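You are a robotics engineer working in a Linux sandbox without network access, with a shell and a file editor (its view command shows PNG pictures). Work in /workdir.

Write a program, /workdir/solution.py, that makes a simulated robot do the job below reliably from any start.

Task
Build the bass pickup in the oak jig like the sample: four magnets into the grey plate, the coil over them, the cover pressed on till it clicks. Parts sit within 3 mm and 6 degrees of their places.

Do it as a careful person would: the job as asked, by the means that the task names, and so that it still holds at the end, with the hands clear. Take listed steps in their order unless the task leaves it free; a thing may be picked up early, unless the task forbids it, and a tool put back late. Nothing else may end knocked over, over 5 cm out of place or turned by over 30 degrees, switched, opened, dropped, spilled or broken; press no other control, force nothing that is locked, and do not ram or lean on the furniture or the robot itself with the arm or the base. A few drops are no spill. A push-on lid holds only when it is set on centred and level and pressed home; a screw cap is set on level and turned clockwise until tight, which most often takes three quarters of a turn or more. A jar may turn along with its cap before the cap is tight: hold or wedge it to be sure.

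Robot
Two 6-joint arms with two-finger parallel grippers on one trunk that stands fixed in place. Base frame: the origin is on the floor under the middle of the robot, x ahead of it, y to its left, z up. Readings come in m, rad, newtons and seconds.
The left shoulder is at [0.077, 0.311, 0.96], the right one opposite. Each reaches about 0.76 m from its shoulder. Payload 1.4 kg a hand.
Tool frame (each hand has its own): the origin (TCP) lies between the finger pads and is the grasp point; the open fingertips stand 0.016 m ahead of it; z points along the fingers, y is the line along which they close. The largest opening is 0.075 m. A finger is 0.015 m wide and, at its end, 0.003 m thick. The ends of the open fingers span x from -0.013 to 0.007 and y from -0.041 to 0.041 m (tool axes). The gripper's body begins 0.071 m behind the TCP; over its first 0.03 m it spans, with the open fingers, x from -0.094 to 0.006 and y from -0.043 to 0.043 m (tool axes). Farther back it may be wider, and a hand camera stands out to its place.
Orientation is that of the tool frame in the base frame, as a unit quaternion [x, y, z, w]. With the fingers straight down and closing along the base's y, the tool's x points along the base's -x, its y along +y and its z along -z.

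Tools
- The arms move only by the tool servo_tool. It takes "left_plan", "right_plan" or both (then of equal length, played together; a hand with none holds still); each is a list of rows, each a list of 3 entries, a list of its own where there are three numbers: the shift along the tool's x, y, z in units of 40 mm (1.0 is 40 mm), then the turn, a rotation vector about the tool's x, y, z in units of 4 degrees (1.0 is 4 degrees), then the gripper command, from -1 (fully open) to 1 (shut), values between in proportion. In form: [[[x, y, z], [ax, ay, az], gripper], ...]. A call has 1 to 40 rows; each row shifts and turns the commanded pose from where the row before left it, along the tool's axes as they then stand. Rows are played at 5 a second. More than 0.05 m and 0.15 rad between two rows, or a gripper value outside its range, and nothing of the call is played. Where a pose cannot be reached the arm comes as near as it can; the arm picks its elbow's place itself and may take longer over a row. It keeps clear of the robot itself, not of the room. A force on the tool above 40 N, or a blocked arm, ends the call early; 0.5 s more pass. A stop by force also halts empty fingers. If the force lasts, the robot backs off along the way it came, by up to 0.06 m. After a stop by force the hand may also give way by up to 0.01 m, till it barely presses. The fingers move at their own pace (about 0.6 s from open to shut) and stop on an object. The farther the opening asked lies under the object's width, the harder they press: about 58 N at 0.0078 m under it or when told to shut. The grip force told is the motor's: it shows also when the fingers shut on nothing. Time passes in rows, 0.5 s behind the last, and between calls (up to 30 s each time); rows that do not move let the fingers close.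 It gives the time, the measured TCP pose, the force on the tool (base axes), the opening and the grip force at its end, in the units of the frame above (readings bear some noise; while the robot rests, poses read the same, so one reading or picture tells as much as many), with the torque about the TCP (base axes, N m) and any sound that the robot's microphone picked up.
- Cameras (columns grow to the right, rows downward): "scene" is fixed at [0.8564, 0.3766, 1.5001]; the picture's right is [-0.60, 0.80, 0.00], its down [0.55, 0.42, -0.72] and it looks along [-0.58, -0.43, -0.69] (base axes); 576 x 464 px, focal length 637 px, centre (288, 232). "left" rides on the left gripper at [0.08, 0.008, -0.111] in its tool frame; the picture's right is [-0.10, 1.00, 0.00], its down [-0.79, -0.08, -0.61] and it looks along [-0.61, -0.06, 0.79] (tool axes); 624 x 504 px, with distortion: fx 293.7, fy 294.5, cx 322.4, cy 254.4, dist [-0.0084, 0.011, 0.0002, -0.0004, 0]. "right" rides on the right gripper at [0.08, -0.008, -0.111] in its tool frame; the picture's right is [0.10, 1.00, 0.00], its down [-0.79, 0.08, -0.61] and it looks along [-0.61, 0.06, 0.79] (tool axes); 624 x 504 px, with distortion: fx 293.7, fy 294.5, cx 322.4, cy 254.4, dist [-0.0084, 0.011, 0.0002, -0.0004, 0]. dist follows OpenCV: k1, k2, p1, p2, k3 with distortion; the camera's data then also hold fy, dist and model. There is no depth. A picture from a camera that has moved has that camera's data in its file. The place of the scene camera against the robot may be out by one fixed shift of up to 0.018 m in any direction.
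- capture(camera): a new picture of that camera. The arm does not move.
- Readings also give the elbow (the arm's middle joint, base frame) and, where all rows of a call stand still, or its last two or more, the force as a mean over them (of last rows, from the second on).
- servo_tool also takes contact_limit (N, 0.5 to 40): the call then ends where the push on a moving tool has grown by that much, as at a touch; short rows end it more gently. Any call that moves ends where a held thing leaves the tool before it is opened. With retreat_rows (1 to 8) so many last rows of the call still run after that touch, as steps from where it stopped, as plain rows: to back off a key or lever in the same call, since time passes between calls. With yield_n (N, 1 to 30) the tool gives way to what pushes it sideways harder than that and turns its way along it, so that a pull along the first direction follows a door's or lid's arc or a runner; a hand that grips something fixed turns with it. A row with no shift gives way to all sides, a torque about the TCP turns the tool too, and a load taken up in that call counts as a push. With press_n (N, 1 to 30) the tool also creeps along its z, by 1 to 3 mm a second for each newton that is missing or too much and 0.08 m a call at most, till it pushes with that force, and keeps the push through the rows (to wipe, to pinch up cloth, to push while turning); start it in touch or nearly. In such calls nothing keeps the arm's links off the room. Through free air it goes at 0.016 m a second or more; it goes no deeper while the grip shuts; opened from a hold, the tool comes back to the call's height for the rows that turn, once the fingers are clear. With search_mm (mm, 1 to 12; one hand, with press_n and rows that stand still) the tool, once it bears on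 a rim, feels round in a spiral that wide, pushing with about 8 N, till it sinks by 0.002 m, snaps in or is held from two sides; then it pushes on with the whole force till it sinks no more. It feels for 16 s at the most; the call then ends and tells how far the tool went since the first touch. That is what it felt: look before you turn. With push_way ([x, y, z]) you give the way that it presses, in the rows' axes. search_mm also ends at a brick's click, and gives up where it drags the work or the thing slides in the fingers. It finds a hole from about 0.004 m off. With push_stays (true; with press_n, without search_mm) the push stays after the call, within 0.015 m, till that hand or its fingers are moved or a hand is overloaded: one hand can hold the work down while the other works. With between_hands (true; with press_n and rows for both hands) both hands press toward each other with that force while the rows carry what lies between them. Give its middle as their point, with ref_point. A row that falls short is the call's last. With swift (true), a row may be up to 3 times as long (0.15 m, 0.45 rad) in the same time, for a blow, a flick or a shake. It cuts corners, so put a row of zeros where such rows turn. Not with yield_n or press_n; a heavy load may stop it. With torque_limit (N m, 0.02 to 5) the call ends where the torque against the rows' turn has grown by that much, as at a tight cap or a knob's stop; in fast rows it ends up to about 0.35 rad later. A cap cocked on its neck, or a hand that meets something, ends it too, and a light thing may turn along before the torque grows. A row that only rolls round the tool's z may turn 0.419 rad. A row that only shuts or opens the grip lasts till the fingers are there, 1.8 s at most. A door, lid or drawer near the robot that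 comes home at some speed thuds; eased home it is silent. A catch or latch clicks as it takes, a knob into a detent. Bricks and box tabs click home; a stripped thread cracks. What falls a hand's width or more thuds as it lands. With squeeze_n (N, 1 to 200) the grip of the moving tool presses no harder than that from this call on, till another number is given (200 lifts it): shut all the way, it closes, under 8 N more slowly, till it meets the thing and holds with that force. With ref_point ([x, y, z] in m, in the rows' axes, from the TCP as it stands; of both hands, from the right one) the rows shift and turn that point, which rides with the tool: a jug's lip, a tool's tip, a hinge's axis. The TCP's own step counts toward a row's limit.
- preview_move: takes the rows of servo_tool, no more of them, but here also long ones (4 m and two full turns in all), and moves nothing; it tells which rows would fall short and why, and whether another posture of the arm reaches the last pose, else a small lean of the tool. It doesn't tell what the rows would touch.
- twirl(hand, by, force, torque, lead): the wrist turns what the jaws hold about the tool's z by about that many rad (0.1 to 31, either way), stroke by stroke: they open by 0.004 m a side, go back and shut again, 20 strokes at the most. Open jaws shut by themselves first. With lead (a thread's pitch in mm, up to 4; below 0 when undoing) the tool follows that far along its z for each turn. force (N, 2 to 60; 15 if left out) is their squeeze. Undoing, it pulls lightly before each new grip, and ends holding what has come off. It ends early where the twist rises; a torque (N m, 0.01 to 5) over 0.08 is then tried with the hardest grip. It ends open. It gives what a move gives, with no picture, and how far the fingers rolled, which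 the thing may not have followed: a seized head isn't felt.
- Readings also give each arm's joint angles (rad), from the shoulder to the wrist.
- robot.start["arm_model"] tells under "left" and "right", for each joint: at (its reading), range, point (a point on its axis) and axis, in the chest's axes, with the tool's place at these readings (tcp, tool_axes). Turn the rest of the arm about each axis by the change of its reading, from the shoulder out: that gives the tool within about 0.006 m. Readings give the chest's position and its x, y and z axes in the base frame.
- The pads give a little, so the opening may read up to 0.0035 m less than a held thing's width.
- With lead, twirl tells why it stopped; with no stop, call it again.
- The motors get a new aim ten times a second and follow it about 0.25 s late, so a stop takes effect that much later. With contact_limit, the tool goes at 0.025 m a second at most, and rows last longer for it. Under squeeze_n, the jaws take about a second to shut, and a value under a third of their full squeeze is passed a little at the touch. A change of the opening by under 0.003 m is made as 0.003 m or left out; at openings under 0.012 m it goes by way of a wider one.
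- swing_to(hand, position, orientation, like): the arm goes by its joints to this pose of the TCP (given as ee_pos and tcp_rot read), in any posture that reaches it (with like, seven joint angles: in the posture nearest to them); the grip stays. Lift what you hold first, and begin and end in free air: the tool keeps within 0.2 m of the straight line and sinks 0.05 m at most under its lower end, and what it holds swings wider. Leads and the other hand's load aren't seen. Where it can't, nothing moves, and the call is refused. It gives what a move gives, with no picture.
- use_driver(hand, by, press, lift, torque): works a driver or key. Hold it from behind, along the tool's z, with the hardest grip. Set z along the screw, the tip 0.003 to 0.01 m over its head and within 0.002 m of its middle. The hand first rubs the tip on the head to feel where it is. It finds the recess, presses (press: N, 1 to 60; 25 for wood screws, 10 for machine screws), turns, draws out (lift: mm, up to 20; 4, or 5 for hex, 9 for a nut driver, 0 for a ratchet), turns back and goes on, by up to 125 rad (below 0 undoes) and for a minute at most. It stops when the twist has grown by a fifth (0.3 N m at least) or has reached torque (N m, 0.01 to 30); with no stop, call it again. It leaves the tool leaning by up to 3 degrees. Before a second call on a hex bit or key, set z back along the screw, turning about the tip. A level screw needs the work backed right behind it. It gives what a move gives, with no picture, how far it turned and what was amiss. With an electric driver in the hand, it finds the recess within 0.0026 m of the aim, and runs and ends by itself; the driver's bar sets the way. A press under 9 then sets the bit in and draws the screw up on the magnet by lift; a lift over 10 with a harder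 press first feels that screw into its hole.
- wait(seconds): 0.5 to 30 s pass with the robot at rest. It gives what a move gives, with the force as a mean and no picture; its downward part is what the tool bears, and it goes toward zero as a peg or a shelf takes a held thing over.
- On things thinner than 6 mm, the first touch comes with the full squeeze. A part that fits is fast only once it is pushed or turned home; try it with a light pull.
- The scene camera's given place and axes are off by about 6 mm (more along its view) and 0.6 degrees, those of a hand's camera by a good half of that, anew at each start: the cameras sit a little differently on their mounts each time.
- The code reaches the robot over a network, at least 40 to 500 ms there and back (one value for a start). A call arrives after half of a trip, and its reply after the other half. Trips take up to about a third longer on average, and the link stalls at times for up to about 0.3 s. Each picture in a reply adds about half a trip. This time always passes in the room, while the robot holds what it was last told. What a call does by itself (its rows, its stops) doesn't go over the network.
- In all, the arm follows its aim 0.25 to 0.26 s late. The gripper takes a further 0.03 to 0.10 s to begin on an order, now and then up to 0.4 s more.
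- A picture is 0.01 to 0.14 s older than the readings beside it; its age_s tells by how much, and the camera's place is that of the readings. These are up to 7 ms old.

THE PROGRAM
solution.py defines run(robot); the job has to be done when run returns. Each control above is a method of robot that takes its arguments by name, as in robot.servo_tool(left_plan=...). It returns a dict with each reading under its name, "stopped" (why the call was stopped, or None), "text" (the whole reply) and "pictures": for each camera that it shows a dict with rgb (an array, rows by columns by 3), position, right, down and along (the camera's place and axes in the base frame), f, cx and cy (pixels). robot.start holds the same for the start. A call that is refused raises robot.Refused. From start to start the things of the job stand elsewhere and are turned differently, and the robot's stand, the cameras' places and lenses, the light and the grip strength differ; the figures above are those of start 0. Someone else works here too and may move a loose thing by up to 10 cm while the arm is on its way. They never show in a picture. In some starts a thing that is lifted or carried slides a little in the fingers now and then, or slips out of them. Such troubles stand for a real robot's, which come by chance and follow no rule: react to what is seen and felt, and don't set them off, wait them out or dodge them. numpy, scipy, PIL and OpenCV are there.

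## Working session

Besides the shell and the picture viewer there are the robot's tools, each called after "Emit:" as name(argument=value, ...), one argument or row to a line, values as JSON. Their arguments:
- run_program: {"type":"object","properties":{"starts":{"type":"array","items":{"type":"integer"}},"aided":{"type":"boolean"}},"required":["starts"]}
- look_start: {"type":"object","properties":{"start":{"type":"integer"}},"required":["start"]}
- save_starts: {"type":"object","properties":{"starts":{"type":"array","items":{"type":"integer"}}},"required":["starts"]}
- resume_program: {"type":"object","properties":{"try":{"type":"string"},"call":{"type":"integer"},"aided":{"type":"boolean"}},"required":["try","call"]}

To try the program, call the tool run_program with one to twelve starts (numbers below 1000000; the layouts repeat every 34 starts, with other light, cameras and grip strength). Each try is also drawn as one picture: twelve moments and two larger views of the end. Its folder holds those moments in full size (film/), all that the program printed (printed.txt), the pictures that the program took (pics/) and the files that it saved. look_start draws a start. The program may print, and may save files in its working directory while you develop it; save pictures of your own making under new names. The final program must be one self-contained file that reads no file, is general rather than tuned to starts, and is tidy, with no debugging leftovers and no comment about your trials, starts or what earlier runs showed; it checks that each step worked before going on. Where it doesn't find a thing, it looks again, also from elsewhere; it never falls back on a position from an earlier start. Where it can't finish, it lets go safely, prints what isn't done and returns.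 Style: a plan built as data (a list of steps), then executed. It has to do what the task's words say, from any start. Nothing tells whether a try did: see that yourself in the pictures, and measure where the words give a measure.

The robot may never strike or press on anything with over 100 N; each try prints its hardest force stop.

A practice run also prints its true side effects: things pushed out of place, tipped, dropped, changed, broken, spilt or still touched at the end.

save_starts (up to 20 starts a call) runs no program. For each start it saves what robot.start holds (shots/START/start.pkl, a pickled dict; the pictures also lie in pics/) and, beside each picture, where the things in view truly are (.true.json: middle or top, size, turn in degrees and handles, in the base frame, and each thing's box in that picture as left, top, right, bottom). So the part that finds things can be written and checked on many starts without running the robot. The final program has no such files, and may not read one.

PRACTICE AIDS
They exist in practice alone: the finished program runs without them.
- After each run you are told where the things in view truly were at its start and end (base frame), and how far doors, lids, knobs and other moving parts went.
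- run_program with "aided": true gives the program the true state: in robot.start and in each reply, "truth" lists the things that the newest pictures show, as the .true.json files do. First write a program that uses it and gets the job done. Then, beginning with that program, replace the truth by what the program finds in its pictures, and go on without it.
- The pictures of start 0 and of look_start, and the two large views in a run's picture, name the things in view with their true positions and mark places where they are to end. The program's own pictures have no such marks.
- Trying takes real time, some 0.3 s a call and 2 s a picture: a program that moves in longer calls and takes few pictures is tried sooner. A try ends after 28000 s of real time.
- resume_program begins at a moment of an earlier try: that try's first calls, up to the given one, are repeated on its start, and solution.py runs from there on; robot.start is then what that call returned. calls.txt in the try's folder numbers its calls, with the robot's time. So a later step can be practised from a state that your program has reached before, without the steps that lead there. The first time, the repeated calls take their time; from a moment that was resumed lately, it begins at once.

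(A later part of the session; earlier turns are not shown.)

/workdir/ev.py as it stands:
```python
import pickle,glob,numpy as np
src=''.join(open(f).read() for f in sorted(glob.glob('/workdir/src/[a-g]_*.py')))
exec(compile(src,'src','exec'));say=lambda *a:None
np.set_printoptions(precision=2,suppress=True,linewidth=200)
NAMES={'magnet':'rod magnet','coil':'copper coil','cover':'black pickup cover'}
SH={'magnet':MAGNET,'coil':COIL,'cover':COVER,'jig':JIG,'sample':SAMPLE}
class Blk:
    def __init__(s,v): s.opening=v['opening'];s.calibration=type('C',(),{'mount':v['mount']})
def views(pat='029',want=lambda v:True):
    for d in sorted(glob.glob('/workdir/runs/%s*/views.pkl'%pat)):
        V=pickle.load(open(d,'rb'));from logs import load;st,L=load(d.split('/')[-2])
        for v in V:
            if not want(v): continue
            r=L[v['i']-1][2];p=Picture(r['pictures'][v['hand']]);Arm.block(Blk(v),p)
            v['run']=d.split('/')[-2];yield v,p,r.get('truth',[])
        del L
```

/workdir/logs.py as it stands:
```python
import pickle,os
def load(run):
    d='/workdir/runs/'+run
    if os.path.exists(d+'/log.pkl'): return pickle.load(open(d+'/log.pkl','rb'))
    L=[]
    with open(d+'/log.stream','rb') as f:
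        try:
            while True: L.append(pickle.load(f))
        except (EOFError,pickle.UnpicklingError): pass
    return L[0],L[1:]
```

```bash
cd /workdir && cat src/e_bench.py; sed -n 1,330p src/f_job.py
```

```text
# ---------------------------------------------------------------- room to move

def hand_surface(opening):
    """Points on the fingers, the gripper's body, its camera and the wrist, in the tool frame."""
    points = []
    for z in (16, 12, 8, 3, -3, -9, -15, -22, -29, -36, -43, -50, -57, -64):
        back = np.interp(z, (-64, -29, 8, 16), (-94, -45, -13, -6))
        thick = np.interp(z, (-60, -12, 16), (27, 7.5, 3))
        for x in np.linspace(back, 6.5, 4 if z > -20 else 2):
            points += [(x, side * (opening / 2 / MM + y), z) for side in (1, -1) for y in (0, thick / 2, thick)]
    points += itertools.product((-94, -45, 6), np.linspace(-43, 43, 11), (-71, -101))
    points += itertools.product((62, 98), (-24, -8, 8, 24), (-95, -130))
    points += itertools.product((-78, -8), (-35, 0, 35), (-130, -170))
    return np.array(points) * MM


class Bench:
    """Knows how near a point is to the things on the bench, and to tall clutter."""

    CELL = 10 * MM
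    XS, YS = np.arange(0.2, 0.85, CELL), np.arange(-0.5, 0.5, CELL)
    ZS = TABLE + np.arange(35, 106, 10) * MM
    LOW = TABLE + 13 * MM       # flat clutter is not mapped: only the fingertips go below this

    def __init__(self):
        self.voxels = np.stack(np.meshgrid(self.XS, self.YS, self.ZS, indexing="ij"), -1)
        self.suspect = np.zeros(self.voxels.shape[:3], bool)
        self.empty = np.zeros(self.voxels.shape[:3], bool)
        self.heights = np.full(self.voxels.shape[:2], self.LOW)

    def carve(self, view):
        """Space through which the bare bench top shows is empty."""
        picture, mask = view.picture, view.picture.hidden([])
        grey, warm = (cv2.blur(picture.channels[..., channel], (3, 3)) for channel in (GREY, WARM))
        clutter = cv2.dilate(((warm > 0.22 * (grey + 20)) | (grey > 225)).astype(np.uint8), np.ones((5, 5)))
        points = apply(inverse(view.camera), self.voxels.reshape(len(self.XS), -1, 3))
        pixels = picture.project(points)
        seen = (picture.sample(mask, pixels, 1, cv2.INTER_NEAREST) == 0) & (points[..., 2] > 0.05)
        hit = picture.sample(clutter, pixels, 0, cv2.INTER_NEAREST) > 0
        self.suspect |= (seen & hit).reshape(self.empty.shape)
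        self.empty |= (seen & ~hit).reshape(self.empty.shape)

    def map(self, things):
        """Tall clutter is what has never shown as empty, from the bench top up, where no known thing stands."""
        layers = np.logical_and.accumulate(self.suspect & ~self.empty, -1).sum(-1)
        for thing in things:
            layers[self.gap(thing, self.voxels[:, :, 0] * [1, 1, 0]) < (45 * MM if thing.shape in (JIG, SAMPLE) else 10 * MM)] = 0
        self.heights = cv2.dilate(np.r_[self.LOW, self.ZS + 5 * MM][layers], np.ones((3, 3)))

    @staticmethod
    def gap(thing, points):
        local = apply(inverse(thing.pose), points)
        beyond = np.abs(local[..., :2]) - (thing.shape.size[:2] / 2 - thing.shape.corner)
        aside = np.linalg.norm(np.maximum(beyond, 0), axis=-1) + np.minimum(beyond.max(-1), 0) - thing.shape.corner
        return np.maximum(aside, local[..., 2])

    def gaps(self, tools, points, things):
        """For each tool pose, the least distance of these points of the hand to the clutter and to each thing."""
        placed = apply(tools, points)
        rows = np.clip(np.round((placed[..., 0] - self.XS[0]) / self.CELL).astype(int), 0, len(self.XS) - 1)
        columns = np.clip(np.round((placed[..., 1] - self.YS[0]) / self.CELL).astype(int), 0, len(self.YS) - 1)
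        ground = self.heights[rows, columns]
        ground[(ground == self.LOW) & (np.linalg.norm(points[:, [0, 2]], axis=1) < 50 * MM)] = TABLE - 5 * MM
        return np.stack([(placed[..., 2] - ground).min(-1)] + [self.gap(thing, placed).min(-1) for thing in things], -1)


# ---------------------------------------------------------------- choosing how to hold a part

@dataclass
class Hold:
    """One manner of holding a part."""
    shape: Shape
    width: float                # of what is between the fingers
    tips: float                 # height of the fingertips over the part's foot
    plays: tuple                # by how many millimetres the fingers may open wider than that width
    leans: range                # degrees by which the hand may lean
    shifts: tuple = (0,)        # millimetres by which it may be off the part's middle, along it
    sides: tuple = (0,)         # and across it
    tilts: tuple = (0, 4, -4, 8, -8)        # degrees by which the part may be tilted, for the sake of reach

    def grasps(self):
        """Poses of the tool in the frame of the part, and how awkward each is."""
        leans, shifts, sides = (grid.ravel() for grid in np.meshgrid(self.leans, self.shifts, self.sides))
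        tools = pose(np.c_[shifts, sides, 0 * sides] * MM) @ pointing_down(leans * DEG) @ pose((0, 0, -11 * MM))
        lowest = apply(tools, np.array([[-6, 0, 16], [6, 0, 16]]) * MM)[..., 2].min(-1)
        awkward = ((leans - 10) / 55) ** 2 + (shifts != 0) + 0.6 * (sides != 0)
        return raised(tools, self.tips - self.shape.size[2] - lowest), awkward


HOLDS = {
    MAGNET: [Hold(MAGNET, MAGNET.size[1], 9.5 * MM, (14, 9, 6), range(-40, 31, 5), shifts=(0, 3, -3), tilts=(0,))],
    COIL: [Hold(COIL, COIL.size[1], 3 * MM, (14, 8), range(-40, 41, 5)),
           Hold(COIL, 7 * MM, 5 * MM, (7,), range(-40, 21, 10), (0, 14, -14), (9, -9), (0, 8, -8))],    # by one wall
    COVER: [Hold(COVER, COVER.size[1], 5 * MM, (14, 8), range(-40, 41, 5))],
}


@dataclass
class Entry:
    """How one kind of part goes into its seat."""
    first: float                # height over the seat at which it first has to fit
    hover: float                # and at which it is aimed
    urge: float                 # how far the soft arm is urged on when the part meets something


ENTRIES = {
    MAGNET: Entry(HOLE_DEPTH, 10 * MM, 3.5 * MM),
    COIL: Entry(15.5 * MM, 24 * MM, 2 * MM),
    COVER: Entry(12 * MM, 18 * MM, 2.5 * MM),
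}


@dataclass
class Posture:
    """One way for a hand to stand at a part."""
    cost: float
    turn: np.ndarray            # from the part's own frame to the one in which it is held
    opening: float


def postures(arm, bench, things, hold, frame, grasps):
    """For each grasp, the easiest posture in which this arm has the part at that frame."""
    shape, openings = hold.shape, hold.width + np.array(hold.plays) * MM
    yaw, tilt = (grid.ravel() * DEG for grid in np.meshgrid(np.arange(0, 360, 10 if shape.round else 180), hold.tilts))
    foot = pose((0, 0, -shape.size[2]))
    turns = raised(foot @ level((0, 0, 0), yaw) @ pose(turn=np.outer(tilt, (1, 0, 0))) @ inverse(foot), np.abs(tilt) * shape.size[1] / 2)
    tools = frame @ turns @ grasps[:, None]
    room = np.minimum(*(arm.chain.room(arm.calibration.joints(raised(tools, height))) + allowance
                        for height, allowance in ((0, 0), (28 * MM, 0.03))))
    things = [thing for thing in things if thing.top > apply(frame, shape.shell)[:, 2].min() + HOLE_DEPTH + 1 * MM]
    costs = np.full(room.shape + openings.shape, np.inf)
    fine = room > 0.03
    for index, opening in enumerate(openings):
        gaps = bench.gaps(tools[fine], hand_surface(opening), things)
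        cramped = 3 * np.sum((1 - np.minimum(gaps / (9 * MM), 1)) ** 2, -1) + 0.4 * index
        costs[fine, index] = np.where(gaps.min(-1) > 0, cramped + 2 * (gaps.min(-1) < 1 * MM), np.inf)
    costs += (3 * (1 - np.minimum(room / 0.3, 1)) ** 2 - 0.2 * np.minimum(room, 0.6) + (tilt / (7 * DEG)) ** 2)[..., None]
    best = [np.unravel_index(cost.argmin(), cost.shape) for cost in costs]
    return [Posture(cost[i, j], turns[i], openings[j]) for cost, (i, j) in zip(costs, best)]


@dataclass
class Transfer:
    """One way to take a part from one place to another."""
    cost: float
    arm: Arm
    hold: Hold
    grasp: np.ndarray
    take: Posture
    put: Posture


@dataclass
class Load:
    """A part in the fingers."""
    shape: Shape
    hold: Hold
    seat: np.ndarray            # its pose in the tool frame


class Hunt:
    """Tells where to try a part next that has not gone in, along the fingers' width and across it."""

    OFFSETS = np.array(list(itertools.product(range(-20, 21), range(-12, 13)))) * 0.2 * MM

    def __init__(self):
        self.odds = 1 / (1 + np.sum((self.OFFSETS / [1.8 * MM, 1.1 * MM]) ** 2, 1)) ** 1.5
        self.offset = np.zeros(2)

    def rule_out(self, misses):
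        """The seat is unlikely to be where the part has been: this far from the offset that was tried."""
        for miss in misses:
            self.odds *= 1 - 0.6 * np.exp(-np.sum((self.OFFSETS - self.offset - miss) ** 2, 1) / (1.1 * MM) ** 2)
        self.offset = self.OFFSETS[self.odds.argmax()]

# ---------------------------------------------------------------- looking about

PARTS = {COIL: 1, COVER: 1, MAGNET: 4}
SEATS = {0: MAGNET, 1: MAGNET, 2: MAGNET, 3: MAGNET, "coil": COIL, "cover": COVER}
OVERVIEWS = (((0.43, 0.28, -90), (0.41, 0.2, 0), (0.43, 0.12, 90), (0.43, 0.0, 70)),       # x, y outward, yaw of the hand
             ((0.52, 0.3, 60), (0.33, 0.26, -60), (0.33, 0.08, -30), (0.5, 0.14, -50)))


class Lookout:
    """Moves the arms over the bench, and keeps track of what is on it."""

    def __init__(self, robot):
        self.robot = robot
        self.arms = [Arm(robot, hand) for hand in HANDS]
        self.world, self.bench = World(), Bench()
        self.jig = self.sample = None
        self.loose = []         # parts that lie about
        self.put = {}           # parts that were put into the jig, by their seats
        self.fitted = {}        # those of them that showed there at the last look
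        self.working = None     # the arm that is over the bench

    @property
    def things(self):
        return [thing for thing in (self.jig, self.sample, *self.loose, *self.fitted.values()) if thing]

    @property
    def fallen(self):
        return [thing for thing in self.loose if thing.askew]

    def seat(self, name):
        """Where a part belongs."""
        shape = SEATS[name]
        if shape is MAGNET:
            return self.jig.pose @ pose((HOLES[name], 0, shape.size[2] - HOLE_DEPTH))
        holes = apply(self.jig.pose, np.outer(HOLES, (1, 0, 0)))[:, :2]
        offsets = np.array([self.put[hole].xy for hole in range(4)]) - holes
        common = np.median(offsets, 0)      # the plate has play in the jig, a magnet hardly any in the plate
        tops = holes + np.clip(offsets, common - 0.6 * MM, common + 0.6 * MM)
        along = HOLES @ tops
        return level((*tops.mean(0), PLATE + shape.size[2]), np.arctan2(along[1], along[0]))

    def seated(self, name):
        """A part as it lies when it has just been put into this seat."""
        return Thing(SEATS[name], raised(self.seat(name), PROUD if name == "cover" else 0))

    def missing(self, shape):
        """How many things of this shape are not accounted for."""
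        return PARTS.get(shape, 1) - sum(thing.shape is shape for thing in self.things)

    def forget(self, thing):
        self.loose = [other for other in self.loose if other is not thing]
        self.put, self.fitted = ({name: other for name, other in seats.items() if other is not thing}
                                 for seats in (self.put, self.fitted))

    def travel(self, arm, goal, grip=None):
        """Goes to these joint angles in an arch that is high enough for all that is in the way."""
        points = hand_surface(max(arm.opening, grip or 0))
        if arm.load:
            points = np.vstack([points, apply(arm.load.seat, arm.load.shape.shell)])
        share = (1 - np.cos(np.linspace(0, np.pi, 25)))[:, None] / 2
        arch = np.sqrt(np.sin(np.pi * share)) * [0, -1, 0, 0, 0, 0]
        paths = np.array([arm.joints + (goal - arm.joints) * share + height * arch for height in np.arange(0, 0.6, 0.05)])
        paths = np.clip(paths, arm.chain.low + 0.01, arm.chain.high - 0.01)
        tools = arm.calibration.tool(paths)
        gaps = self.bench.gaps(tools, points, self.things).min(-1)
        run = np.r_[0, np.cumsum(np.linalg.norm(np.diff(apply(tools[0], points), axis=0), axis=-1).max(-1))]
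        wanted = np.minimum(25 * MM, np.minimum(gaps[0, 0] + 0.3 * run, gaps[0, -1] + 0.3 * (run[-1] - run)))
        path = paths[np.argmax(np.minimum((gaps - wanted).min(-1), -1 * MM))]
        path = path[[4, 8, 12, 16, 20, 24]] if run[-1] > 40 * MM else path[[12, 24]]
        way = np.clip((path[-1] - path[-2]) / 0.01, -1, 1)
        path[-1] += np.abs(way) * arm.leads(way)
        arm.play(path, grip, rest=2)

    def park(self, arm):
        side = np.sign(arm.chain.points[0, 1])
        self.travel(arm, arm.chain.solve(level((0.22, 0.47 * side, 1.0)) @ pointing_down()), None if arm.load else 20 * MM)
        arm.swing(arm.aim)
        self.working = None

    def call_in(self, arm):
        """Makes way for this arm."""
        if self.working not in (None, arm):
            self.park(self.working)
        self.working = arm

    def look_at(self, point, distance, arms=None, yaw=None, earlier=(), target=None):
        """Points a hand camera steeply at a spot, from another side than the earlier views; yaw is a wish for the hand."""
        yaws, leans, further = (grid.ravel() for grid in np.meshgrid(np.arange(-150, 151, 15) * DEG, np.arange(-40, 41, 10) * DEG, (0, 0.2)))
        self.bench.map(self.things)
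        options = []
        for arm in arms or self.arms:
            cameras = level((0, 0, 0), yaws) @ pointing_down(leans) @ arm.calibration.mount
            rays = cameras[:, :3, :3] @ np.array([0, -0.35, 0.937])
            cameras[:, :3, 3] = point - distance * (1 + further[:, None]) * rays
            tools = cameras @ inverse(arm.calibration.mount)
            joints = arm.calibration.joints(tools)
            gaps = self.bench.gaps(tools, hand_surface(arm.opening), self.things).min(-1)
            cost = np.arccos(-rays[:, 2]) + 2 * further + 0.25 * (arm is not self.working)
            cost += 0 if yaw is None else 0.5 * np.abs(yaws - yaw)
            for view in earlier:
                cost += np.exp(-np.sum((cameras - view.camera)[:, :3, 3] ** 2, 1) / (0.4 * distance) ** 2)
            cost[(arm.chain.room(joints) < 0.08) | (gaps < 20 * MM)] = np.inf
            options.append((cost.min(), arm, joints[cost.argmin()]))
        cost, arm, joints = min(options, key=lambda option: option[0])
        if not np.isfinite(cost):
            return None
        self.call_in(arm)
        self.travel(arm, joints, 20 * MM)
        return self.observe(arm, target=target, reach=20 * MM)

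    def mask(self, view, thing, load=None):
        """What the hand, its load and taller things hide of a thing."""
        seen, floor = inverse(view.camera), thing.top + thing.shape.points[:, 2].min()
        solids = [apply(inverse(view.calibration.mount) @ load.seat, load.shape.shell)] if load else []
        for other in self.things:
            shell = apply(seen, np.maximum(apply(other.pose, other.shape.shell), [-np.inf, -np.inf, floor]))
            if other.top > thing.top + 0.5 * MM and shell[:, 2].min() > 0.02:
                solids.append(shell)
        return view.picture.hidden(solids)

    def spot(self, view, thing, reach, load=None):
        """Looks for a thing near its known place: None if that is out of view, else its sighting or False."""
        picture, in_jig = view.picture, thing.top > PLATE + 10 * MM and not thing.askew
        shape = COVER_IN_JIG if in_jig and thing.shape is COVER else thing.shape
        frame = inverse(view.camera) @ thing.pose
        distance = np.linalg.norm(frame[:3, 3])
        if distance > 0.45 or view.camera[2, 3] - thing.top < 0.2 * distance or frame[2, 3] < 0.5 * distance:
            return None
        mask = self.mask(view, thing, load)
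        _, _, facing, visible = picture.outline(shape, frame, mask)
        if visible.sum() < (0.2 if shape is JIG else 0.6) * facing.sum():
            return None
        if reach and not in_jig:
            yaws = [0] if shape.round else np.arange(-6, 7, 3) * DEG
            matches = [match for match in picture.search(shape, frame, (reach, reach), yaws, mask) if match[0] > 0.4]
            if not matches:
                return False
            frame = max(matches, key=lambda match: match[0] - 0.2 * np.linalg.norm((match[1] - frame)[:3, 3]) / reach)[1]
        doubt = np.array([0.003 if shape.round else 0.015] * 3 + [2 * MM] * 3) * (3 if thing.askew else 1)
        starts = frame @ COVER_PLAY if shape is COVER_IN_JIG else [frame]
        sighting = max((picture.fit(shape, start, doubt, mask) for start in starts), key=lambda fit: fit.found)
        proof = shape.proof if in_jig or thing in self.things else 0.86 if shape.round else 0.78
        return sighting if sighting.found > proof else False

    def sight(self, view, thing, reach, load=None):
        """Measures a thing in a view, and tells whether it shows there."""
        sighting = thing not in view.sightings and self.spot(view, thing, reach, load)
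        if sighting:
            self.world.accept(view, thing, sighting)
        return thing in view.sightings

    def observe(self, arm, loose=1.0, target=None, reach=14 * MM):
        """Takes a picture and measures the known things in it; a target is sought within the given reach."""
        view = arm.look(loose)
        steady = sum(other.calibration is view.calibration and self.jig in other.sightings for other in self.world.views) > 2
        for thing in self.things + ([] if target in self.things + [None] else [target]):
            if self.jig and (view.sightings or thing is not self.sample):
                span = (0 if steady else 25 * MM) if thing is self.jig else reach if thing is target else 7 * MM
                self.sight(view, thing, span, arm.load)
        arm.stray = view.stray
        if view.sightings and not arm.load:
            self.bench.carve(view)
        return view

    def find_jig(self, views):
        """Searches the whole bench for the jig."""
        centre = level((0.5, 0, PLATE))
        for view in views:
            picture, mask = view.picture, view.picture.hidden([])
            for _, frame, scale in picture.search(JIG, inverse(view.camera) @ centre, (0.22, 0.33), np.arange(0, 180, 5) * DEG,
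                                                  mask, (0.94, 1, 1.06), 1.6 * MM)[:3]:
                frame[:3, 3] /= scale
                sighting = picture.fit(JIG, frame, np.array([0.05] * 3 + [5 * MM] * 3), mask, 5)
                if sighting.seen > 0.8 and sighting.found > 0.82:
                    frame = view.camera @ sighting.pose
                    self.jig = Thing(JIG, level((*frame[:2, 3], PLATE), yaw_of(frame) % np.pi))
                    self.world.accept(view, self.jig, sighting)
                    return

    def anchor(self, view):
        """Measures the jig in a view whose pose is still rough."""
        picture, mask = view.picture, view.picture.hidden([])
        for _, frame, scale in picture.search(JIG, inverse(view.camera) @ self.jig.pose, (45 * MM, 45 * MM),
                                              np.arange(-9, 10, 3) * DEG, mask, np.arange(0.88, 1.13, 0.04))[:1]:
            frame[:3, 3] /= scale
            sighting = picture.fit(JIG, frame, np.array([0.05] * 3 + [5 * MM] * 3), mask, 5)
            if sighting.seen > 0.7 and sighting.found > 0.8:
                self.world.accept(view, self.jig, sighting)

    def overview(self, arm, spots):
        side = np.sign(arm.chain.points[0, 1])
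        views = [self.look_at(np.array([x, y * side, PLATE]), 0.29, [arm], yaw * side * DEG) for x, y, yaw in spots]
        return [view for view in views if view]

    def calibrate(self):
        """Finds the jig and calibrates both arms on it and on their own fingers; gives the views taken."""
        for arm in self.arms:
            arm.find_fingers(Picture(self.robot.start["pictures"][arm.hand]))
            self.park(arm)
        views = {arm: [] for arm in self.arms}
        for spots, arm in itertools.product(OVERVIEWS, self.arms):
            if not self.jig or not views[arm]:
                new = self.overview(arm, spots)
                for view in new:
                    arm.find_fingers(view.picture)
                views[arm] += new
                if not self.jig:
                    self.find_jig(new)
        if not self.jig:
            raise Trouble("the jig is nowhere to be seen")
        for arm in self.arms[::-1]:
            close = []
            for distance in (0.25, 0.22):
                close += filter(None, [self.look_at(self.jig.pose[:3, 3], distance, [arm], earlier=close)])
            views[arm] += close
            for view in views[arm][::-1]:
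                if self.jig not in view.sightings:
                    self.anchor(view)
                self.bench.carve(view)
        return sum(views.values(), [])

    def hints(self, view, shape):
        """What looks like a thing of this shape on the bench, each as (how much so, its pose to the camera)."""
        if shape not in view.hints:
            picture, mask = view.picture, view.picture.hidden([])
            region = level((*self.jig.xy + [-0.06, 0.03], TABLE + shape.size[2]))
            yaws = [0] if shape.round else np.arange(0, 180, 4) * DEG
            view.hints[shape] = []
            for score, frame, _ in picture.search(shape, inverse(view.camera) @ region, (0.22, 0.35), yaws, mask)[:14]:
                if score > 0.45 and np.linalg.norm(frame[:3, 3]) < 0.45:
                    sighting = picture.fit(shape, frame, np.array([0.003 if shape.round else 0.015] * 3 + [2 * MM] * 3), mask)
                    dull = shape is MAGNET and not picture.bright_disc(sighting.pose)
                    view.hints[shape].append((score * sighting.found ** 2 * sighting.seen * (0.3 if dull else 1), frame))
        return view.hints[shape]

    def confirm(self, thing, views, looks=2, arms=None):
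        """Looks at a thing from close by, and if it does not show, from elsewhere; the views join the given ones."""
        own = []
        for _ in range(looks):
            view = self.look_at(thing.pose[:3, 3], 0.19 if thing.shape.round else 0.22, arms, earlier=own, target=thing)
            if view:
                own.append(view)
                views.append(view)
                if thing in view.sightings:
                    return True
        return False

    def may_lean(self, thing):
        """Whether a part that was lost on the way seems to touch another thing, so that it need not lie level."""
        foot = apply(thing.pose, thing.shape.shell) * [1, 1, 0]
        return self.put and not thing.shape.round and min(self.bench.gap(other, foot).min() for other in self.things) < 3 * MM

    def find(self, shape, views):
        """Checks the likeliest places in these views till no thing of this shape is missing."""
        failed = []
        while self.missing(shape) > 0 and len(failed) < 3:
            hints = [(rating, Thing(shape, view.camera @ frame)) for view in views for rating, frame in self.hints(view, shape)]
            hints = [(rating, thing) for rating, thing in hints
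                     if all(self.bench.gap(other, thing.pose[None, :3, 3] * [1, 1, 0])[0] > 4 * MM for other in self.things + failed)]
            ratings = [rating + 0.5 * sum(more for more, other in hints if np.linalg.norm(other.xy - thing.xy) < 9 * MM)
                       for rating, thing in hints]
            say('hints', shape.name, [(round(float(r), 2), (h[1].state[2:5] * [57.3, 1000, 1000]).round().tolist()) for r, h in sorted(zip(ratings, hints), key=lambda e: -e[0])[:1]])  # DEV
            if max(ratings, default=0) < 0.3:
                return
            thing = hints[np.argmax(ratings)][1]
            if not self.confirm(thing, views) or self.may_lean(thing):
                failed.append(thing)
                continue
            for view in views:
                if view in self.world.views:
                    self.sight(view, thing, 7 * MM)
            if shape is SAMPLE:
                self.sample = thing
            else:
                self.loose.append(thing)

    def find_askew(self, shape, views):
        """Looks for a part that has fallen onto something, by the pose that suits all these views best."""
        def rests(thing):
            shell = apply(thing.pose, shape.shell)
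            return abs(min(shell[:, 2].min() - TABLE, *(self.bench.gap(other, shell).min() for other in self.things))) < 8 * MM

        tilts = pose(turn=np.array(list(itertools.product((0, -25, 25), (0, -14, 14), [0]))) * DEG)
        guesses = []
        for view in views:
            mask = view.picture.hidden([])
            for (_, frame), tilt, nearer in itertools.product(self.hints(view, shape)[:2], tilts, (0.04, 0.11, 0.18)):
                start = pose(-nearer * frame[:3, 3]) @ frame @ tilt
                sighting = view.picture.fit(shape, start, np.array([0.15] * 3 + [8 * MM] * 3), mask, 6)
                guesses.append((sighting.found * sighting.seen, Thing(shape, view.camera @ sighting.pose, askew=True)))
        things = [thing for rating, thing in sorted(guesses, key=lambda guess: -guess[0]) if rating > 0.5 and rests(thing)][:24]
        support = [sum(sighting.found for view in views if (sighting := self.spot(view, thing, 6 * MM))) for thing in things]
        say('askew', shape.name, np.round(sorted(support)[-5:], 2), [(t.state * [57.3, 57.3, 57.3, 1000, 1000, 1000]).round(1) for t, s in zip(things, support) if s == max(support)][:1])  # DEV
        if max(support, default=0) > 1:
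            thing = things[np.argmax(support)]
            if sum(self.sight(view, thing, 6 * MM) for view in views if view in self.world.views) and self.confirm(thing, views):
                say('askew found', (thing.state * [57.3, 57.3, 57.3, 1000, 1000, 1000]).round(1))  # DEV
                self.loose.append(thing)

    def shows_seated(self, view, thing):
        """Whether a part shows in its seat; a magnet's end has to be about as bright as those of its neighbours."""
        if not self.sight(view, thing, 0):
            return False
        ends = [np.median(view.picture.shades(inverse(view.camera) @ other.pose, 1 * MM, 2.5 * MM))
                for other in (thing, *self.put.values()) if other.shape is MAGNET and other in view.sightings]
        return thing.shape is not MAGNET or ends[0] > 0.55 * max(ends)

    def inspect(self, wanted=frozenset(SEATS)):
        """Looks at the jig from one side after another, till the wanted seats show filled; gives the views."""
        def filled(name):
            thing = self.put.get(name) or self.seated(name)
            if sum(self.shows_seated(view, thing) for view in views) >= (1 if name in self.put else 2):
                self.fitted[name] = self.put[name] = thing
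            return name in self.fitted

        views = []
        for _ in range(3):
            views += filter(None, [self.look_at(self.jig.pose[:3, 3], 0.21, earlier=views)])
            self.fitted = {}
            if "coil" in self.put and not filled("coil") and filled("cover"):       # it hides the other parts
                self.fitted = dict(self.put)
            elif all([filled(hole) for hole in range(4)]):
                filled("coil")
            if wanted <= set(self.fitted):
                break
        return views

    def take_stock(self, views=()):
        """Finds out anew where all parts are, beginning with these views if there are any."""
```

```bash
cd /workdir && sed -n 330,720p src/f_job.py
```

```text
        """Finds out anew where all parts are, beginning with these views if there are any."""
        views = list(views)
        if not views:
            views = self.inspect()
            self.loose = [thing for thing in self.loose if any(thing in view.sightings for view in views) or self.confirm(thing, views)]
        for spots, arm in [((), self.arms[0]), *itertools.product(OVERVIEWS[::-1], self.arms)]:
            views += self.overview(arm, spots)
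            for shape in (SAMPLE, *PARTS):
                self.find(shape, views)
                if self.put and shape in (COIL, COVER) and self.missing(shape) > 0:
                    self.find_askew(shape, views)
                if self.fallen:     # it may hide parts in the jig till it is lifted off
                    self.fitted = dict(self.put)
                    return
            if all(self.missing(shape) <= 0 for shape in PARTS):
                return
        raise Trouble("not to be seen: " + ", ".join(shape.name for shape in PARTS if self.missing(shape) > 0))


# ---------------------------------------------------------------- handling the parts

class Job(Lookout):
    """Takes the parts to their seats."""

    def __init__(self, robot):
        super().__init__(robot)
        self.area = None        # corners of the part of the bench where things were found
        self.order = None       # the holes in the order in which they are filled
        self.setbacks = 0       # failures since the last success; they vary the choice of posture
        self.chance = np.random.default_rng(0)
        self.jammed = self.clicked = self.clear = False

    def survey(self):
        self.take_stock([] if self.jig else self.calibrate())
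        places = np.array([thing.xy for thing in self.things])
        self.area = places.min(0), places.max(0)
        self.bench.map(self.things)
        hold, hardness = replace(HOLDS[MAGNET][0], shifts=(0,)), []
        for hole, neighbour in ((3, 2), (0, 1)):
            others = [*filter(None, (self.jig, self.sample)), Thing(MAGNET, self.seat(neighbour))]
            ways = [postures(arm, self.bench, others, hold, self.seat(hole), hold.grasps()[0]) for arm in self.arms]
            hardness.append(min(way.cost for way in itertools.chain(*ways)))
        self.order = (0, 1, 2, 3) if hardness[0] < hardness[1] else (3, 2, 1, 0)

    def transfer(self, thing, source, goal):
        """The best way to take a part from one frame to another."""
        others = [other for other in self.things if other is not thing]
        ways = []
        for arm, hold in itertools.product(self.arms, HOLDS[thing.shape]):
            grasps, awkward = hold.grasps()
            extras = awkward + 0.2 * (arm is not self.working) + 0.5 * self.setbacks * self.chance.random(len(grasps))
            takes, puts = (postures(arm, self.bench, others, hold, frame, grasps) for frame in (source, goal))
            ways += [Transfer(0.7 * take.cost + put.cost + extra, arm, hold, grasp, take, put)
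                     for grasp, take, put, extra in zip(grasps, takes, puts, extras)]
        return min(ways, key=lambda way: way.cost)

    def free_spots(self, shape, others):
        """Poses on the bench with room for a part beside these things, among the places where things were found."""
        (near, right), (_, left) = self.area
        spots = np.array(list(itertools.product(np.arange(near, self.jig.xy[0], 0.015), np.arange(right, left, 0.015), [TABLE])))
        space = np.min([self.bench.gap(other, spots) for other in others], 0) - shape.size[0] / 2
        merit = np.minimum(space, 40 * MM) - 0.15 * np.linalg.norm(spots[:, :2] - [max(0.38, near + 0.02), 0], axis=1)
        chosen = []
        for spot in spots[np.argsort(-merit)][space[np.argsort(-merit)] > 6 * MM]:
            if len(chosen) < 4 and all(np.linalg.norm(spot - other) > 50 * MM for other in chosen):
                chosen.append(spot)
        yaws = [0] if shape.round else np.arange(0, 180, 30) * DEG
        return [level(spot + [0, 0, shape.size[2]], yaw) for spot in chosen for yaw in yaws]

    def aim_at(self, arm, target, points, accuracy, tries, watch=None):
        """Repeats a descent onto target() till these points of the tool arrive within the accuracy; gives the last view."""
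        for attempt in range(tries):
            arm.descend(target(), watch.pose[:3, 2] if watch else np.array([0, 0, 1]))
            view = self.observe(arm, target=watch)
            miss = apply(arm.tool, points) - apply(target(), points)
            say('  aim', (miss.mean(0) * 1000).round(2), np.abs(miss[:, :2]).max().round(5) * 1000, arm.leads(arm.way) * 1000)  # DEV
            close = np.linalg.norm(miss[:, :2], axis=1).max() < accuracy and abs(miss[:, 2].mean()) < 2 * MM
            arm.learn(target(), 0.3 if close else 0.6 if attempt == 0 else 0.45)
            if close:
                break
        return view

    def pick(self, thing, way):
        arm, shape = way.arm, thing.shape
        tips = np.array([[0, 0, 11 * MM]])
        above = shape.size[2] - way.hold.tips + 5 * MM
        play = way.take.opening - way.hold.width

        def target(height=0.0):
            return thing.pose @ raised(way.take.turn @ way.grasp, height)

        views = []
        self.confirm(thing, views, 1, [arm])
        for other in self.loose:
            near = min(np.linalg.norm(other.xy - spot.xy) for spot in (thing, self.jig)) < 0.17
            if near and not any(other in view.sightings for view in views) and not self.confirm(other, views):
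                raise Trouble(f"a {other.shape.name} is no longer where it was")
        self.call_in(arm)
        self.travel(arm, arm.along(target(above + 15 * MM)), way.take.opening)
        self.observe(arm, target=thing)
        if thing not in self.aim_at(arm, lambda: target(above), tips, 0.3 * play, 4, thing).sightings:
            say('  second look')  # DEV
            self.travel(arm, arm.along(target(above + 15 * MM)))
            if thing not in self.observe(arm, target=thing).sightings:
                raise Trouble(f"the {shape.name} is no longer where it was")
        self.aim_at(arm, target, tips, 2.2 * MM, 3, thing)
        arm.relax()
        arm.play(grip=0, rest=5)
        self.forget(thing)
        slip = as_six(way.grasp @ inverse(arm.tool) @ thing.pose @ way.take.turn)
        say('  seat', slip * 1000)  # DEV
        seat = inverse(way.grasp) @ motion(slip * [0, 1, 0, 1, 0, 1])     # the pads centre and square the part
        arm.load = Load(shape, way.hold, seat)
        arm.rise(35 * MM)

    def release(self, arm, opening):
        arm.relax()
        arm.load = None
        arm.play(grip=opening, rest=4)
        arm.rise(30 * MM)

    def set_down(self, arm, frame, posture):
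        """Stands the part that the hand holds on the bench."""
        shape = arm.load.shape

        def target(height=0.0):
            return raised(frame @ posture.turn @ inverse(arm.load.seat), height)

        self.travel(arm, arm.along(target(28 * MM)))
        self.aim_at(arm, lambda: target(9 * MM), arm.load.seat[None, :3, 3], 4 * MM, 2)
        arm.sink(14 * MM)
        rest = arm.tool @ arm.load.seat
        thing = Thing(shape, level((*rest[:2, 3], frame[2, 3]), yaw_of(rest)))
        self.release(arm, posture.opening)
        self.loose.append(thing)
        if thing not in self.observe(arm, target=thing).sightings and not self.confirm(thing, []):
            raise Trouble(f"the {shape.name} does not stand where it was put down")
        return thing

    def insert(self, way, name):
        """Lowers the part that the hand holds into its seat, and lets go."""
        arm, shape = way.arm, way.arm.load.shape
        entry = ENTRIES[shape]
        ends = apply(arm.load.seat, np.outer((-1, 1), (0 if shape.round else HOLES[-1], 0, 0)) - [0, 0, shape.size[2]])
        hunt = Hunt()
        corrections = 2 if shape is COVER else 0        # the cover has more play on the coil than on the magnets

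        def target(height):
            seat = self.seat(name)
            if shape is COVER:      # it has to fit over the coil as well as over the magnets
                seat = seat @ motion(0.4 * as_six(inverse(seat) @ self.put["coil"].pose) * [0, 0, 1, 1, 1, 0])
            return raised(seat @ way.put.turn @ pose((*hunt.offset, 0)) @ inverse(arm.load.seat), height)

        def miss():
            return apply(arm.tool, ends) - apply(target(0), ends)

        def over_seat():
            return miss()[:, 2].mean()

        self.travel(arm, arm.along(target(max(entry.hover, 18 * MM) + 12 * MM)))
        self.observe(arm)
        for _ in range(10):
            self.aim_at(arm, lambda: target(entry.hover), ends, 0.9 * MM, 5)
            aimed, last = miss(), np.inf
            while 2 * MM < over_seat() < last - 1 * MM and abs(over_seat() - entry.first) > 2.5 * MM:    # a joint may only have stuck
                last = over_seat()
                arm.sink(last + 2 * MM, entry.urge)
            self.observe(arm, 3)
            say('  over seat', over_seat() * 1000, miss().mean(0) * 1000 + [0, 0, 0], hunt.offset * 1000, np.linalg.norm(miss()[:, :2], axis=1).max().round(4) * 1000)  # DEV
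            if over_seat() > entry.first - 2.5 * MM:
                hunt.rule_out(np.mean([aimed, miss()], 1) @ (self.seat(name) @ way.put.turn)[:3, :2])
            elif corrections and np.linalg.norm(miss()[:, :2], axis=1).max() > 1.2 * MM:
                corrections -= 1
            else:
                self.release(arm, way.put.opening)
                return
            arm.relax()
            arm.rise(10 * MM)
        raise Trouble(f"the {shape.name} does not go in")

    def fit(self, name):
        """Brings a part into this seat, by way of a better place to take it from if need be."""
        shape, seat = SEATS[name], self.seat(name)
        self.bench.map(self.things)
        choices = [(self.transfer(thing, thing.pose, seat), thing) for thing in self.loose if thing.shape is shape]
        if not choices:
            raise Trouble(f"no {shape.name} is at hand")
        way, thing = min(choices, key=lambda choice: choice[0].cost)
        say('direct', [round(float(c[0].cost), 2) for c in choices])  # DEV
        if way.cost > 3.5 and (moved := self.shift(thing, seat, way.cost - 1.5)):
            thing, way = moved, self.transfer(moved, moved.pose, self.seat(name))
        self.place(thing, way, name)

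    def shift(self, thing, seat, worth=np.inf):
        """Puts a part down where it is easier to take to its seat, if both moves cost less than that is worth."""
        relays = [(self.transfer(thing, thing.pose, spot), self.transfer(thing, spot, seat), spot)
                  for spot in self.free_spots(thing.shape, [other for other in self.things if other is not thing])]
        relays = [(first.cost + second.cost, first, spot) for first, second, spot in relays if first.cost + second.cost < worth]
        if not relays:
            return None
        _, way, spot = min(relays, key=lambda relay: relay[0])
        say('relay', _, way.cost, way.arm.hand, way.hold.width, 'lean %.0f' % (np.arcsin(way.grasp[2, 0]) / DEG), (way.grasp @ [0, 0, 0.011, 1])[:3] * 1000, way.take.turn[2, 1] / DEG, spot[:3, 3])  # DEV
        self.pick(thing, way)
        return self.set_down(way.arm, spot, way.put)

    def lay_flat(self):
        """Lifts a part that lies askew onto the bench, and looks at what was under it."""
        thing = self.fallen[0]
        self.bench.map(self.things)
        if not self.shift(thing, self.seat(thing.shape.name)):
            raise Trouble(f"neither arm can take hold of the {thing.shape.name} where it has fallen")
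        self.take_stock()

    def place(self, thing, way, name):
        """Takes a part into this seat, and checks that it and the parts before it show in their seats."""
        shape, seat = thing.shape, self.seat(name)  # DEV
        if not np.isfinite(way.cost):
            raise Trouble(f"neither arm can bring the {thing.shape.name} to the jig")
        say('FIT', shape.name, name, way.arm.hand, 'cost %.2f %.2f %.2f' % (way.cost, way.take.cost, way.put.cost), 'lean %.0f yaws %.0f %.0f tilt %.0f %.0f' % (np.arcsin(way.grasp[2, 0]) / DEG, yaw_of(thing.pose @ way.take.turn) / DEG, yaw_of(seat @ way.put.turn) / DEG, way.take.turn[2, 1] / DEG, way.put.turn[2, 1] / DEG), way.take.opening, way.put.opening)  # DEV
        self.pick(thing, way)
        self.insert(way, name)
        self.fitted[name] = self.put[name] = self.seated(name)
        wanted = set(self.fitted)
        self.inspect(wanted)
        seen = wanted <= set(self.fitted)  # DEV
        for k, t in self.fitted.items(): say('  fitted', k, seen, (inverse(self.jig.pose) @ t.pose)[:3, 3] * 1000, round((t.state[2] - self.jig.state[2]) / DEG, 1))  # DEV
        if not wanted <= set(self.fitted):
            raise Trouble(f"after the {thing.shape.name} went in, not all parts show in their seats")

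    def cover_centred(self):
        """Whether the holes of the cover lie over the magnets, so that it can go home."""
        if self.clicked or self.jammed or "cover" not in self.fitted:
            return self.clicked
        holes = np.outer(HOLES, (1, 0, 0))
        off = apply(self.fitted["cover"].pose, holes) - apply(self.seat("cover"), holes)
        say('  cover off', np.linalg.norm(off[:, :2], axis=1).max() * 1000)  # DEV
        return np.linalg.norm(off[:, :2], axis=1).max() < 1.5 * MM

    def reseat_cover(self):
        """Lifts the cover off the magnets and sets it on anew."""
        cover = self.fitted["cover"]
        self.place(cover, self.transfer(cover, cover.pose, self.seat("cover")), "cover")
        self.jammed = False
        if not self.cover_centred():
            raise Trouble("the cover is not centred on the magnets")

    def press_posture(self):
        """The arm, tool pose, opening and way to push with which the cover is pressed with the least strain."""
        cover = self.fitted["cover"]
        yaws, leans, slants = (grid.ravel() for grid in np.meshgrid(
            np.arange(0, 360, 15) * DEG, np.r_[-40:-4:4, 6:31:6] * DEG, (0, 0.1, 0.2)))
        spans = np.arange(7, 21) * MM
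        xs, ys = np.abs(np.outer(np.sin(yaws), spans)), np.abs(np.outer(np.cos(yaws), spans))
        land = np.minimum(np.hypot(xs[..., None] - HOLES, ys[..., None]).min(-1) - 5 * MM, COVER.size[1] / 2 - ys)
        openings = 2 * spans[land.argmax(1)] - 3 * MM
        tips = np.outer(np.sign(leans), (-6 * MM, 0, 0)) + [0, 0, 16 * MM]
        tools = cover.pose @ level((0, 0, 0), yaws) @ pointing_down(leans) @ pose(-tips)
        gaps = self.bench.gaps(tools, hand_surface(30 * MM), [thing for thing in (self.sample, *self.loose) if thing]).min(-1)
        options = []
        for arm in self.arms:
            outward = (cover.pose[:3, 3] - arm.chain.points[0]) * [1, 1, 0]
            pushes = np.outer(slants, outward / np.linalg.norm(outward)) - [0, 0, 1]
            joints = arm.calibration.joints(tools)
            room = np.minimum(arm.chain.room(joints), arm.chain.room(arm.calibration.joints(raised(tools, 28 * MM))) + 0.03)
            strain = 25 * arm.give(np.nan_to_num(joints), tips, (pushes[:, None] @ tools[:, :3, :3])[:, 0]) / arm.MOST_GIVE
            cost = (np.sum(strain ** 2, 1) + 5 * slants ** 2 + (1 - np.minimum(room / 0.25, 1)) ** 2
                    + 0.2 * self.setbacks * self.chance.random(len(yaws)))
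            best = np.where((room > 0.03) & (gaps > 10 * MM), cost, np.inf).argmin()
            if room[best] > 0.03 and gaps[best] > 10 * MM:
                options.append((cost[best], arm, inverse(cover.pose) @ tools[best], openings[best], tips[best], pushes[best]))
                say('press option', arm.hand, round(cost[best], 2), yaws[best] / DEG, leans[best] / DEG, slants[best], openings[best], strain[best], room[best])  # DEV
        if not options:
            raise Trouble("neither arm can press on the cover")
        return min(options, key=lambda option: option[0])[1:]

    def press_cover(self):
        """Presses on the cover beside the magnets, harder and harder, till it clicks."""
        cover = self.fitted["cover"]
        arm, stance, opening, tip, push = self.press_posture()
        self.call_in(arm)
        self.travel(arm, arm.along(raised(cover.pose @ stance, 25 * MM)), opening)
        self.aim_at(arm, lambda: raised(cover.pose @ stance, 9 * MM), tip[None], 1.5 * MM, 3)
        arm.sink(15 * MM)
        try:
            for force in (10, 16, 20, 23, 25, 33):
                arm.press(tip, force * push)
                say('  press', force, arm.reply.get(arm.hand + '_mean force'), (inverse(cover.pose) @ arm.tool @ np.r_[tip, 1])[:3] * 1000)  # DEV
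                if "snap" in arm.heard:
                    break
            arm.play([arm.joints], pace=0.4, rest=1)
        finally:
            self.clicked = "snap" in arm.heard
            self.jammed = not self.clicked
        arm.rise(30 * MM)
        if not self.clicked:
            raise Trouble("the cover does not click")

    def let_go(self):
        """Puts down what a hand still holds, and lifts it clear of the bench."""
        arm = self.working
        if arm:
            arm.relax()
            if not arm.load:
                arm.play(grip=max(arm.opening, 20 * MM), rest=4)
            arm.rise(30 * MM)
            if arm.load:
                shape, grasp = arm.load.shape, inverse(arm.load.seat)
                options = [(spot, *postures(arm, self.bench, self.things, arm.load.hold, spot, grasp[None]))
                           for spot in self.free_spots(shape, self.things)]
                options = [(spot, posture) for spot, posture in options if np.isfinite(posture.cost)]
                if not options:
                    raise Trouble(f"there is no room to put the {shape.name} down")
                self.set_down(arm, *min(options, key=lambda option: option[1].cost))

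    def withdraw(self):
        if self.working:
            self.park(self.working)
        self.clear = True

    def recover(self):
        self.setbacks += 1
        self.let_go()
        if self.order and not self.clicked:
            self.take_stock()


# ---------------------------------------------------------------- the plan

@dataclass
class Step:
    name: str
    work: Callable
    done: Callable


def plan(job):
    def filled(number):
        return job.order is not None and job.order[number] in job.fitted

    return [
        Step("find the jig and the parts", job.survey, lambda: job.order is not None),
        Step("lay a fallen part flat", job.lay_flat, lambda: not job.fallen),
        *(Step(f"set magnet {number + 1} into the plate", lambda number=number: job.fit(job.order[number]),
               lambda number=number: filled(number)) for number in range(4)),
        Step("lay the coil over the magnets", lambda: job.fit("coil"), lambda: "coil" in job.fitted),
        Step("set the cover on", lambda: job.fit("cover"), lambda: "cover" in job.fitted),
        Step("centre the cover", job.reseat_cover, job.cover_centred),
        Step("press the cover till it clicks", job.press_cover, lambda: job.clicked),
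        Step("take the hands clear", job.withdraw, lambda: job.clear),
    ]


def attempt(robot, work):
    """Does some work; tells whether that went without trouble."""
    try:
        work()
    except (Trouble, robot.Refused) as trouble:
        print(trouble)
        say('TROUBLE', trouble)  # DEV
        return False
    return True


def run(robot):
    job = Job(robot)
    steps = plan(job)
    failures = Counter()
    while pending := [step for step in steps if not step.done()]:
        step = pending[0]
        say('STEP', step.name)  # DEV
        if attempt(robot, step.work):
            job.setbacks = 0
            continue
        failures[step.name] += 1
        if failures[step.name] > RETRIES:
            attempt(robot, job.let_go)
            attempt(robot, job.withdraw)
            print("Not done:", "; ".join(step.name for step in steps if not step.done()))
            return
        attempt(robot, job.recover)
```

```bash
cd /workdir && ls runs/040_start313/ && grep -n -E "over seat|FIT|TROUBLE|  seat|fitted c" runs/040_start313/say.txt | sed -n '/FIT cover/,$p' | cut -c1-150; echo; grep -n -E "over seat|FIT|TROUBLE|  seat" runs/040_start315/say.txt | cut -c1-150 | head -40; cat t37.py t36.py | head -70
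```

```text
calls.txt
film
film.png
log.stream
pics
printed.txt
say.txt
solution.py
959:FIT cover cover left cost 1.95 -0.12 1.01 lean -40 yaws -7 -90 tilt 0 4 0.045 0.045
984:  seat [-1.19  1.79 -3.68 -0.59 -1.23  0.67]
1028:  over seat 15.380670037326238 [ 0.52  0.84 15.38] [0. 0.] 1.1
1062:  over seat 17.486380263992242 [-0.05  0.64 17.49] [0.2 0. ] 0.7
1084:  over seat 15.073562668601658 [-0.04 -0.76 15.07] [ 0.4 -0.2] 0.8
1126:  over seat 12.867422240319836 [-0.79 -0.69 12.87] [-0.2 -0.4] 1.1
1160:  over seat 12.28084244588501 [ 0.66 -0.79 12.28] [-0.8 -0.4] 1.1
1182:  over seat 12.832966280577008 [ 0.31 -0.57 12.83] [-0.8 -0.8] 0.7
1222:  over seat 12.8559596894548 [-0.04  0.33 12.86] [ 1.8 -0.6] 0.4
1292:  over seat 2.0316115737356033 [ 0.54 -1.39  2.03] [-2.  -0.6] 1.5
1358:  over seat 2.530692377549437 [ 0.31 -1.27  2.53] [-2.  -0.6] 1.3
1390:  over seat 11.187156286110111 [ 0.6  -1.2  11.19] [-2.  -0.6] 1.4
1393:TROUBLE the cover does not go in
1456:FIT cover cover right cost 0.91 -0.08 -0.08 lean -40 yaws 120 89 tilt 0 0 0.045 0.045
1486:  seat [ 2.13 -0.59  6.19  0.2   0.78 -0.51]
1534:  over seat 1.9402460867489757 [0.85 0.18 1.94] [0. 0.] 0.9
1548:  fitted coil True [ 1.22  0.39 12.  ] -0.2
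1549:  fitted cover True [ 0.63 -0.67 17.  ] -0.0

120:FIT magnet 3 left cost -0.06 -0.10 -0.02 lean 20 yaws -120 -143 tilt 0 0 0.0235 0.0235
164:  seat [-1.72 -0.26 -0.24 -0.84 -0.71 -1.03]
205:  over seat -0.6496767742514287 [ 0.57  0.07 -0.65] [0. 0.] 0.6
217:FIT magnet 2 left cost 0.85 -0.08 0.77 lean 30 yaws -160 87 tilt 0 0 0.0235 0.0235
262:  seat [ 0.63 -3.85 -3.16  0.05 -0.52 -1.07]
321:  over seat 3.4540241793341586 [ 0.22 -1.43  3.45] [0. 0.] 1.4
366:  over seat 3.1920483970123703 [ 0.48 -0.38  3.19] [0.2 0. ] 0.6
411:  over seat 3.1470384677745322 [ 0.06 -1.39  3.15] [1.  0.4] 1.4
456:  over seat 5.32390184456466 [ 0.88 -1.32  5.32] [1.6 0. ] 1.6
478:  over seat 3.748831106595074 [ 2.28 -0.37  3.75] [-0.8  1.2] 2.3
500:  over seat 4.713592622738738 [-0.11 -0.32  4.71] [ 1.8 -0.8] 0.3
526:  over seat 3.19653006004772 [ 1.75 -2.23  3.2 ] [1.2 1.2] 2.8
552:  over seat 3.649194308538384 [ 2.38 -0.76  3.65] [-2.8  0.4] 2.5
574:  over seat 4.883836527219909 [1.33 0.29 4.88] [-0.8  1.6] 1.4
612:  over seat 4.849854615514015 [ 1.63 -2.05  4.85] [2.6 0.8] 2.6
615:TROUBLE the magnet does not go in
682:FIT magnet 2 right cost 1.03 -0.12 -0.00 lean -40 yaws 10 77 tilt 0 0 0.0235 0.0235
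725:  seat [-1.89 -0.98  0.9  -1.14  0.09 -1.54]
786:  over seat 5.321727407425425 [1.61 2.07 5.32] [0. 0.] 2.6
838:  over seat 0.3968731539113479 [ 0.42 -0.4   0.4 ] [0.6 0.2] 0.6
853:FIT magnet 1 right cost 0.67 -0.12 -0.07 lean -40 yaws 0 77 tilt 0 0 0.0235 0.0235
889:  seat [-1.82  3.82 -1.02 -0.38  1.46 -0.85]
922:  over seat 8.423003933729078 [0.14 0.41 8.42] [0. 0.] 0.4
955:  over seat 0.508698416725295 [0.43 0.41 0.51] [-1.  -0.2] 0.6
973:FIT magnet 0 left cost 1.59 -0.12 0.64 lean -40 yaws 0 -83 tilt 0 0 0.0235 0.0235
1030:  seat [ 1.93  8.65 -0.68 -0.69  1.5  -2.93]
1074:  over seat -0.4538757164849194 [ 0.19  0.48 -0.45] [0. 0.] 0.5
1093:FIT coil coil left cost 1.02 -0.06 0.39 lean -35 yaws 23 -93 tilt 0 4 0.039 0.039
1121:  seat [-0.64 -1.95 -4.17 -1.13 -0.69  0.66]
1173:  over seat 23.487169139874364 [ 0.41 -0.19 23.49] [0. 0.] 0.5
1252:  over seat 1.4093689797728404 [ 0.43 -1.23  1.41] [0. 0.] 1.3
1273:FIT cover cover left cost 0.81 0.02 0.66 lean 30 yaws -123 87 tilt 0 0 0.045 0.045
1334:  seat [-0.52 -0.32 -0.89  0.22  1.58 -0.28]
1380:  over seat 1.3986551350035903 [-0.19  0.45  1.4 ] [0. 0.] 0.5
from ev import *
import sys
from logs import load
for d in sorted(glob.glob('/workdir/runs/%s*/views.pkl'%sys.argv[1])):
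    run=d.split('/')[-2];V=pickle.load(open(d,'rb'));st,L=load(run)
    J=[t for x in L if isinstance(x[2],dict) for t in x[2].get('truth',[]) if t['name']=='grey bobbin plate']
    if not J: continue
    J=J[0];out={}
    for v in V:
        if not v['load'] or v['load'][0]=='magnet' or v['jig'] is None: continue
        T=[t for t in L[v['i']-1][2].get('truth',[]) if t['name']==NAMES[v['load'][0]]]
        if not T: continue
        T=T[0];b=inverse(v['jig'])@v['tool']@v['load'][1]
        if np.linalg.norm(b[:2,3])>0.01: continue
        b=b@pose((0,0,-SH[v['load'][0]].size[2]/2))
        jf=level((*J['centre'][:2],PLATE),J['yaw']%180*DEG);t=apply(inverse(jf),np.array([T['centre']]))[0]
        dy=((T['yaw']-J['yaw'])-yaw_of(b)/DEG+90)%180-90
        lean=round(np.arcsin(inverse(v['load'][1])[2,0])/DEG/5)*5
        s=np.sign(np.cos(yaw_of(b)))
        e=(t-b[:3,3])*1000
        out.setdefault((v['load'][0],v['hand'][0],lean),[]).append([dy,s*e[0],s*e[1],e[2]])
    print(run[-3:],' | '.join('%s %s %3d n%-2d yaw %4.1f xyz %4.1f %4.1f %4.1f'%(*k,len(a),*np.mean(a,0)) for k,a in out.items()))
    del L
import sys, numpy as np
from logs import load
st,L=load(sys.argv[1])
a,b=int(sys.argv[2]),int(sys.argv[3])
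last=None
for i,x in enumerate(L):
    r=x[2]
    if x[0]=='capture' and isinstance(r,dict) and a<=i+1<=b:
        T={t['name']:t for t in r.get('truth',[]) if t['name'] in('copper coil','black pickup cover','grey bobbin plate') and t['centre'][2]>0.81}
        if 'black pickup cover' in T and T['black pickup cover']['centre'][2]<float(sys.argv[4]):
            print(i+1,' | '.join('%s %s y%.1f t%.1f'%(k.split()[-1],np.round(np.array(t['centre'])*1000,1).tolist(),t['yaw'],t['tilt']) for k,t in sorted(T.items())))
```

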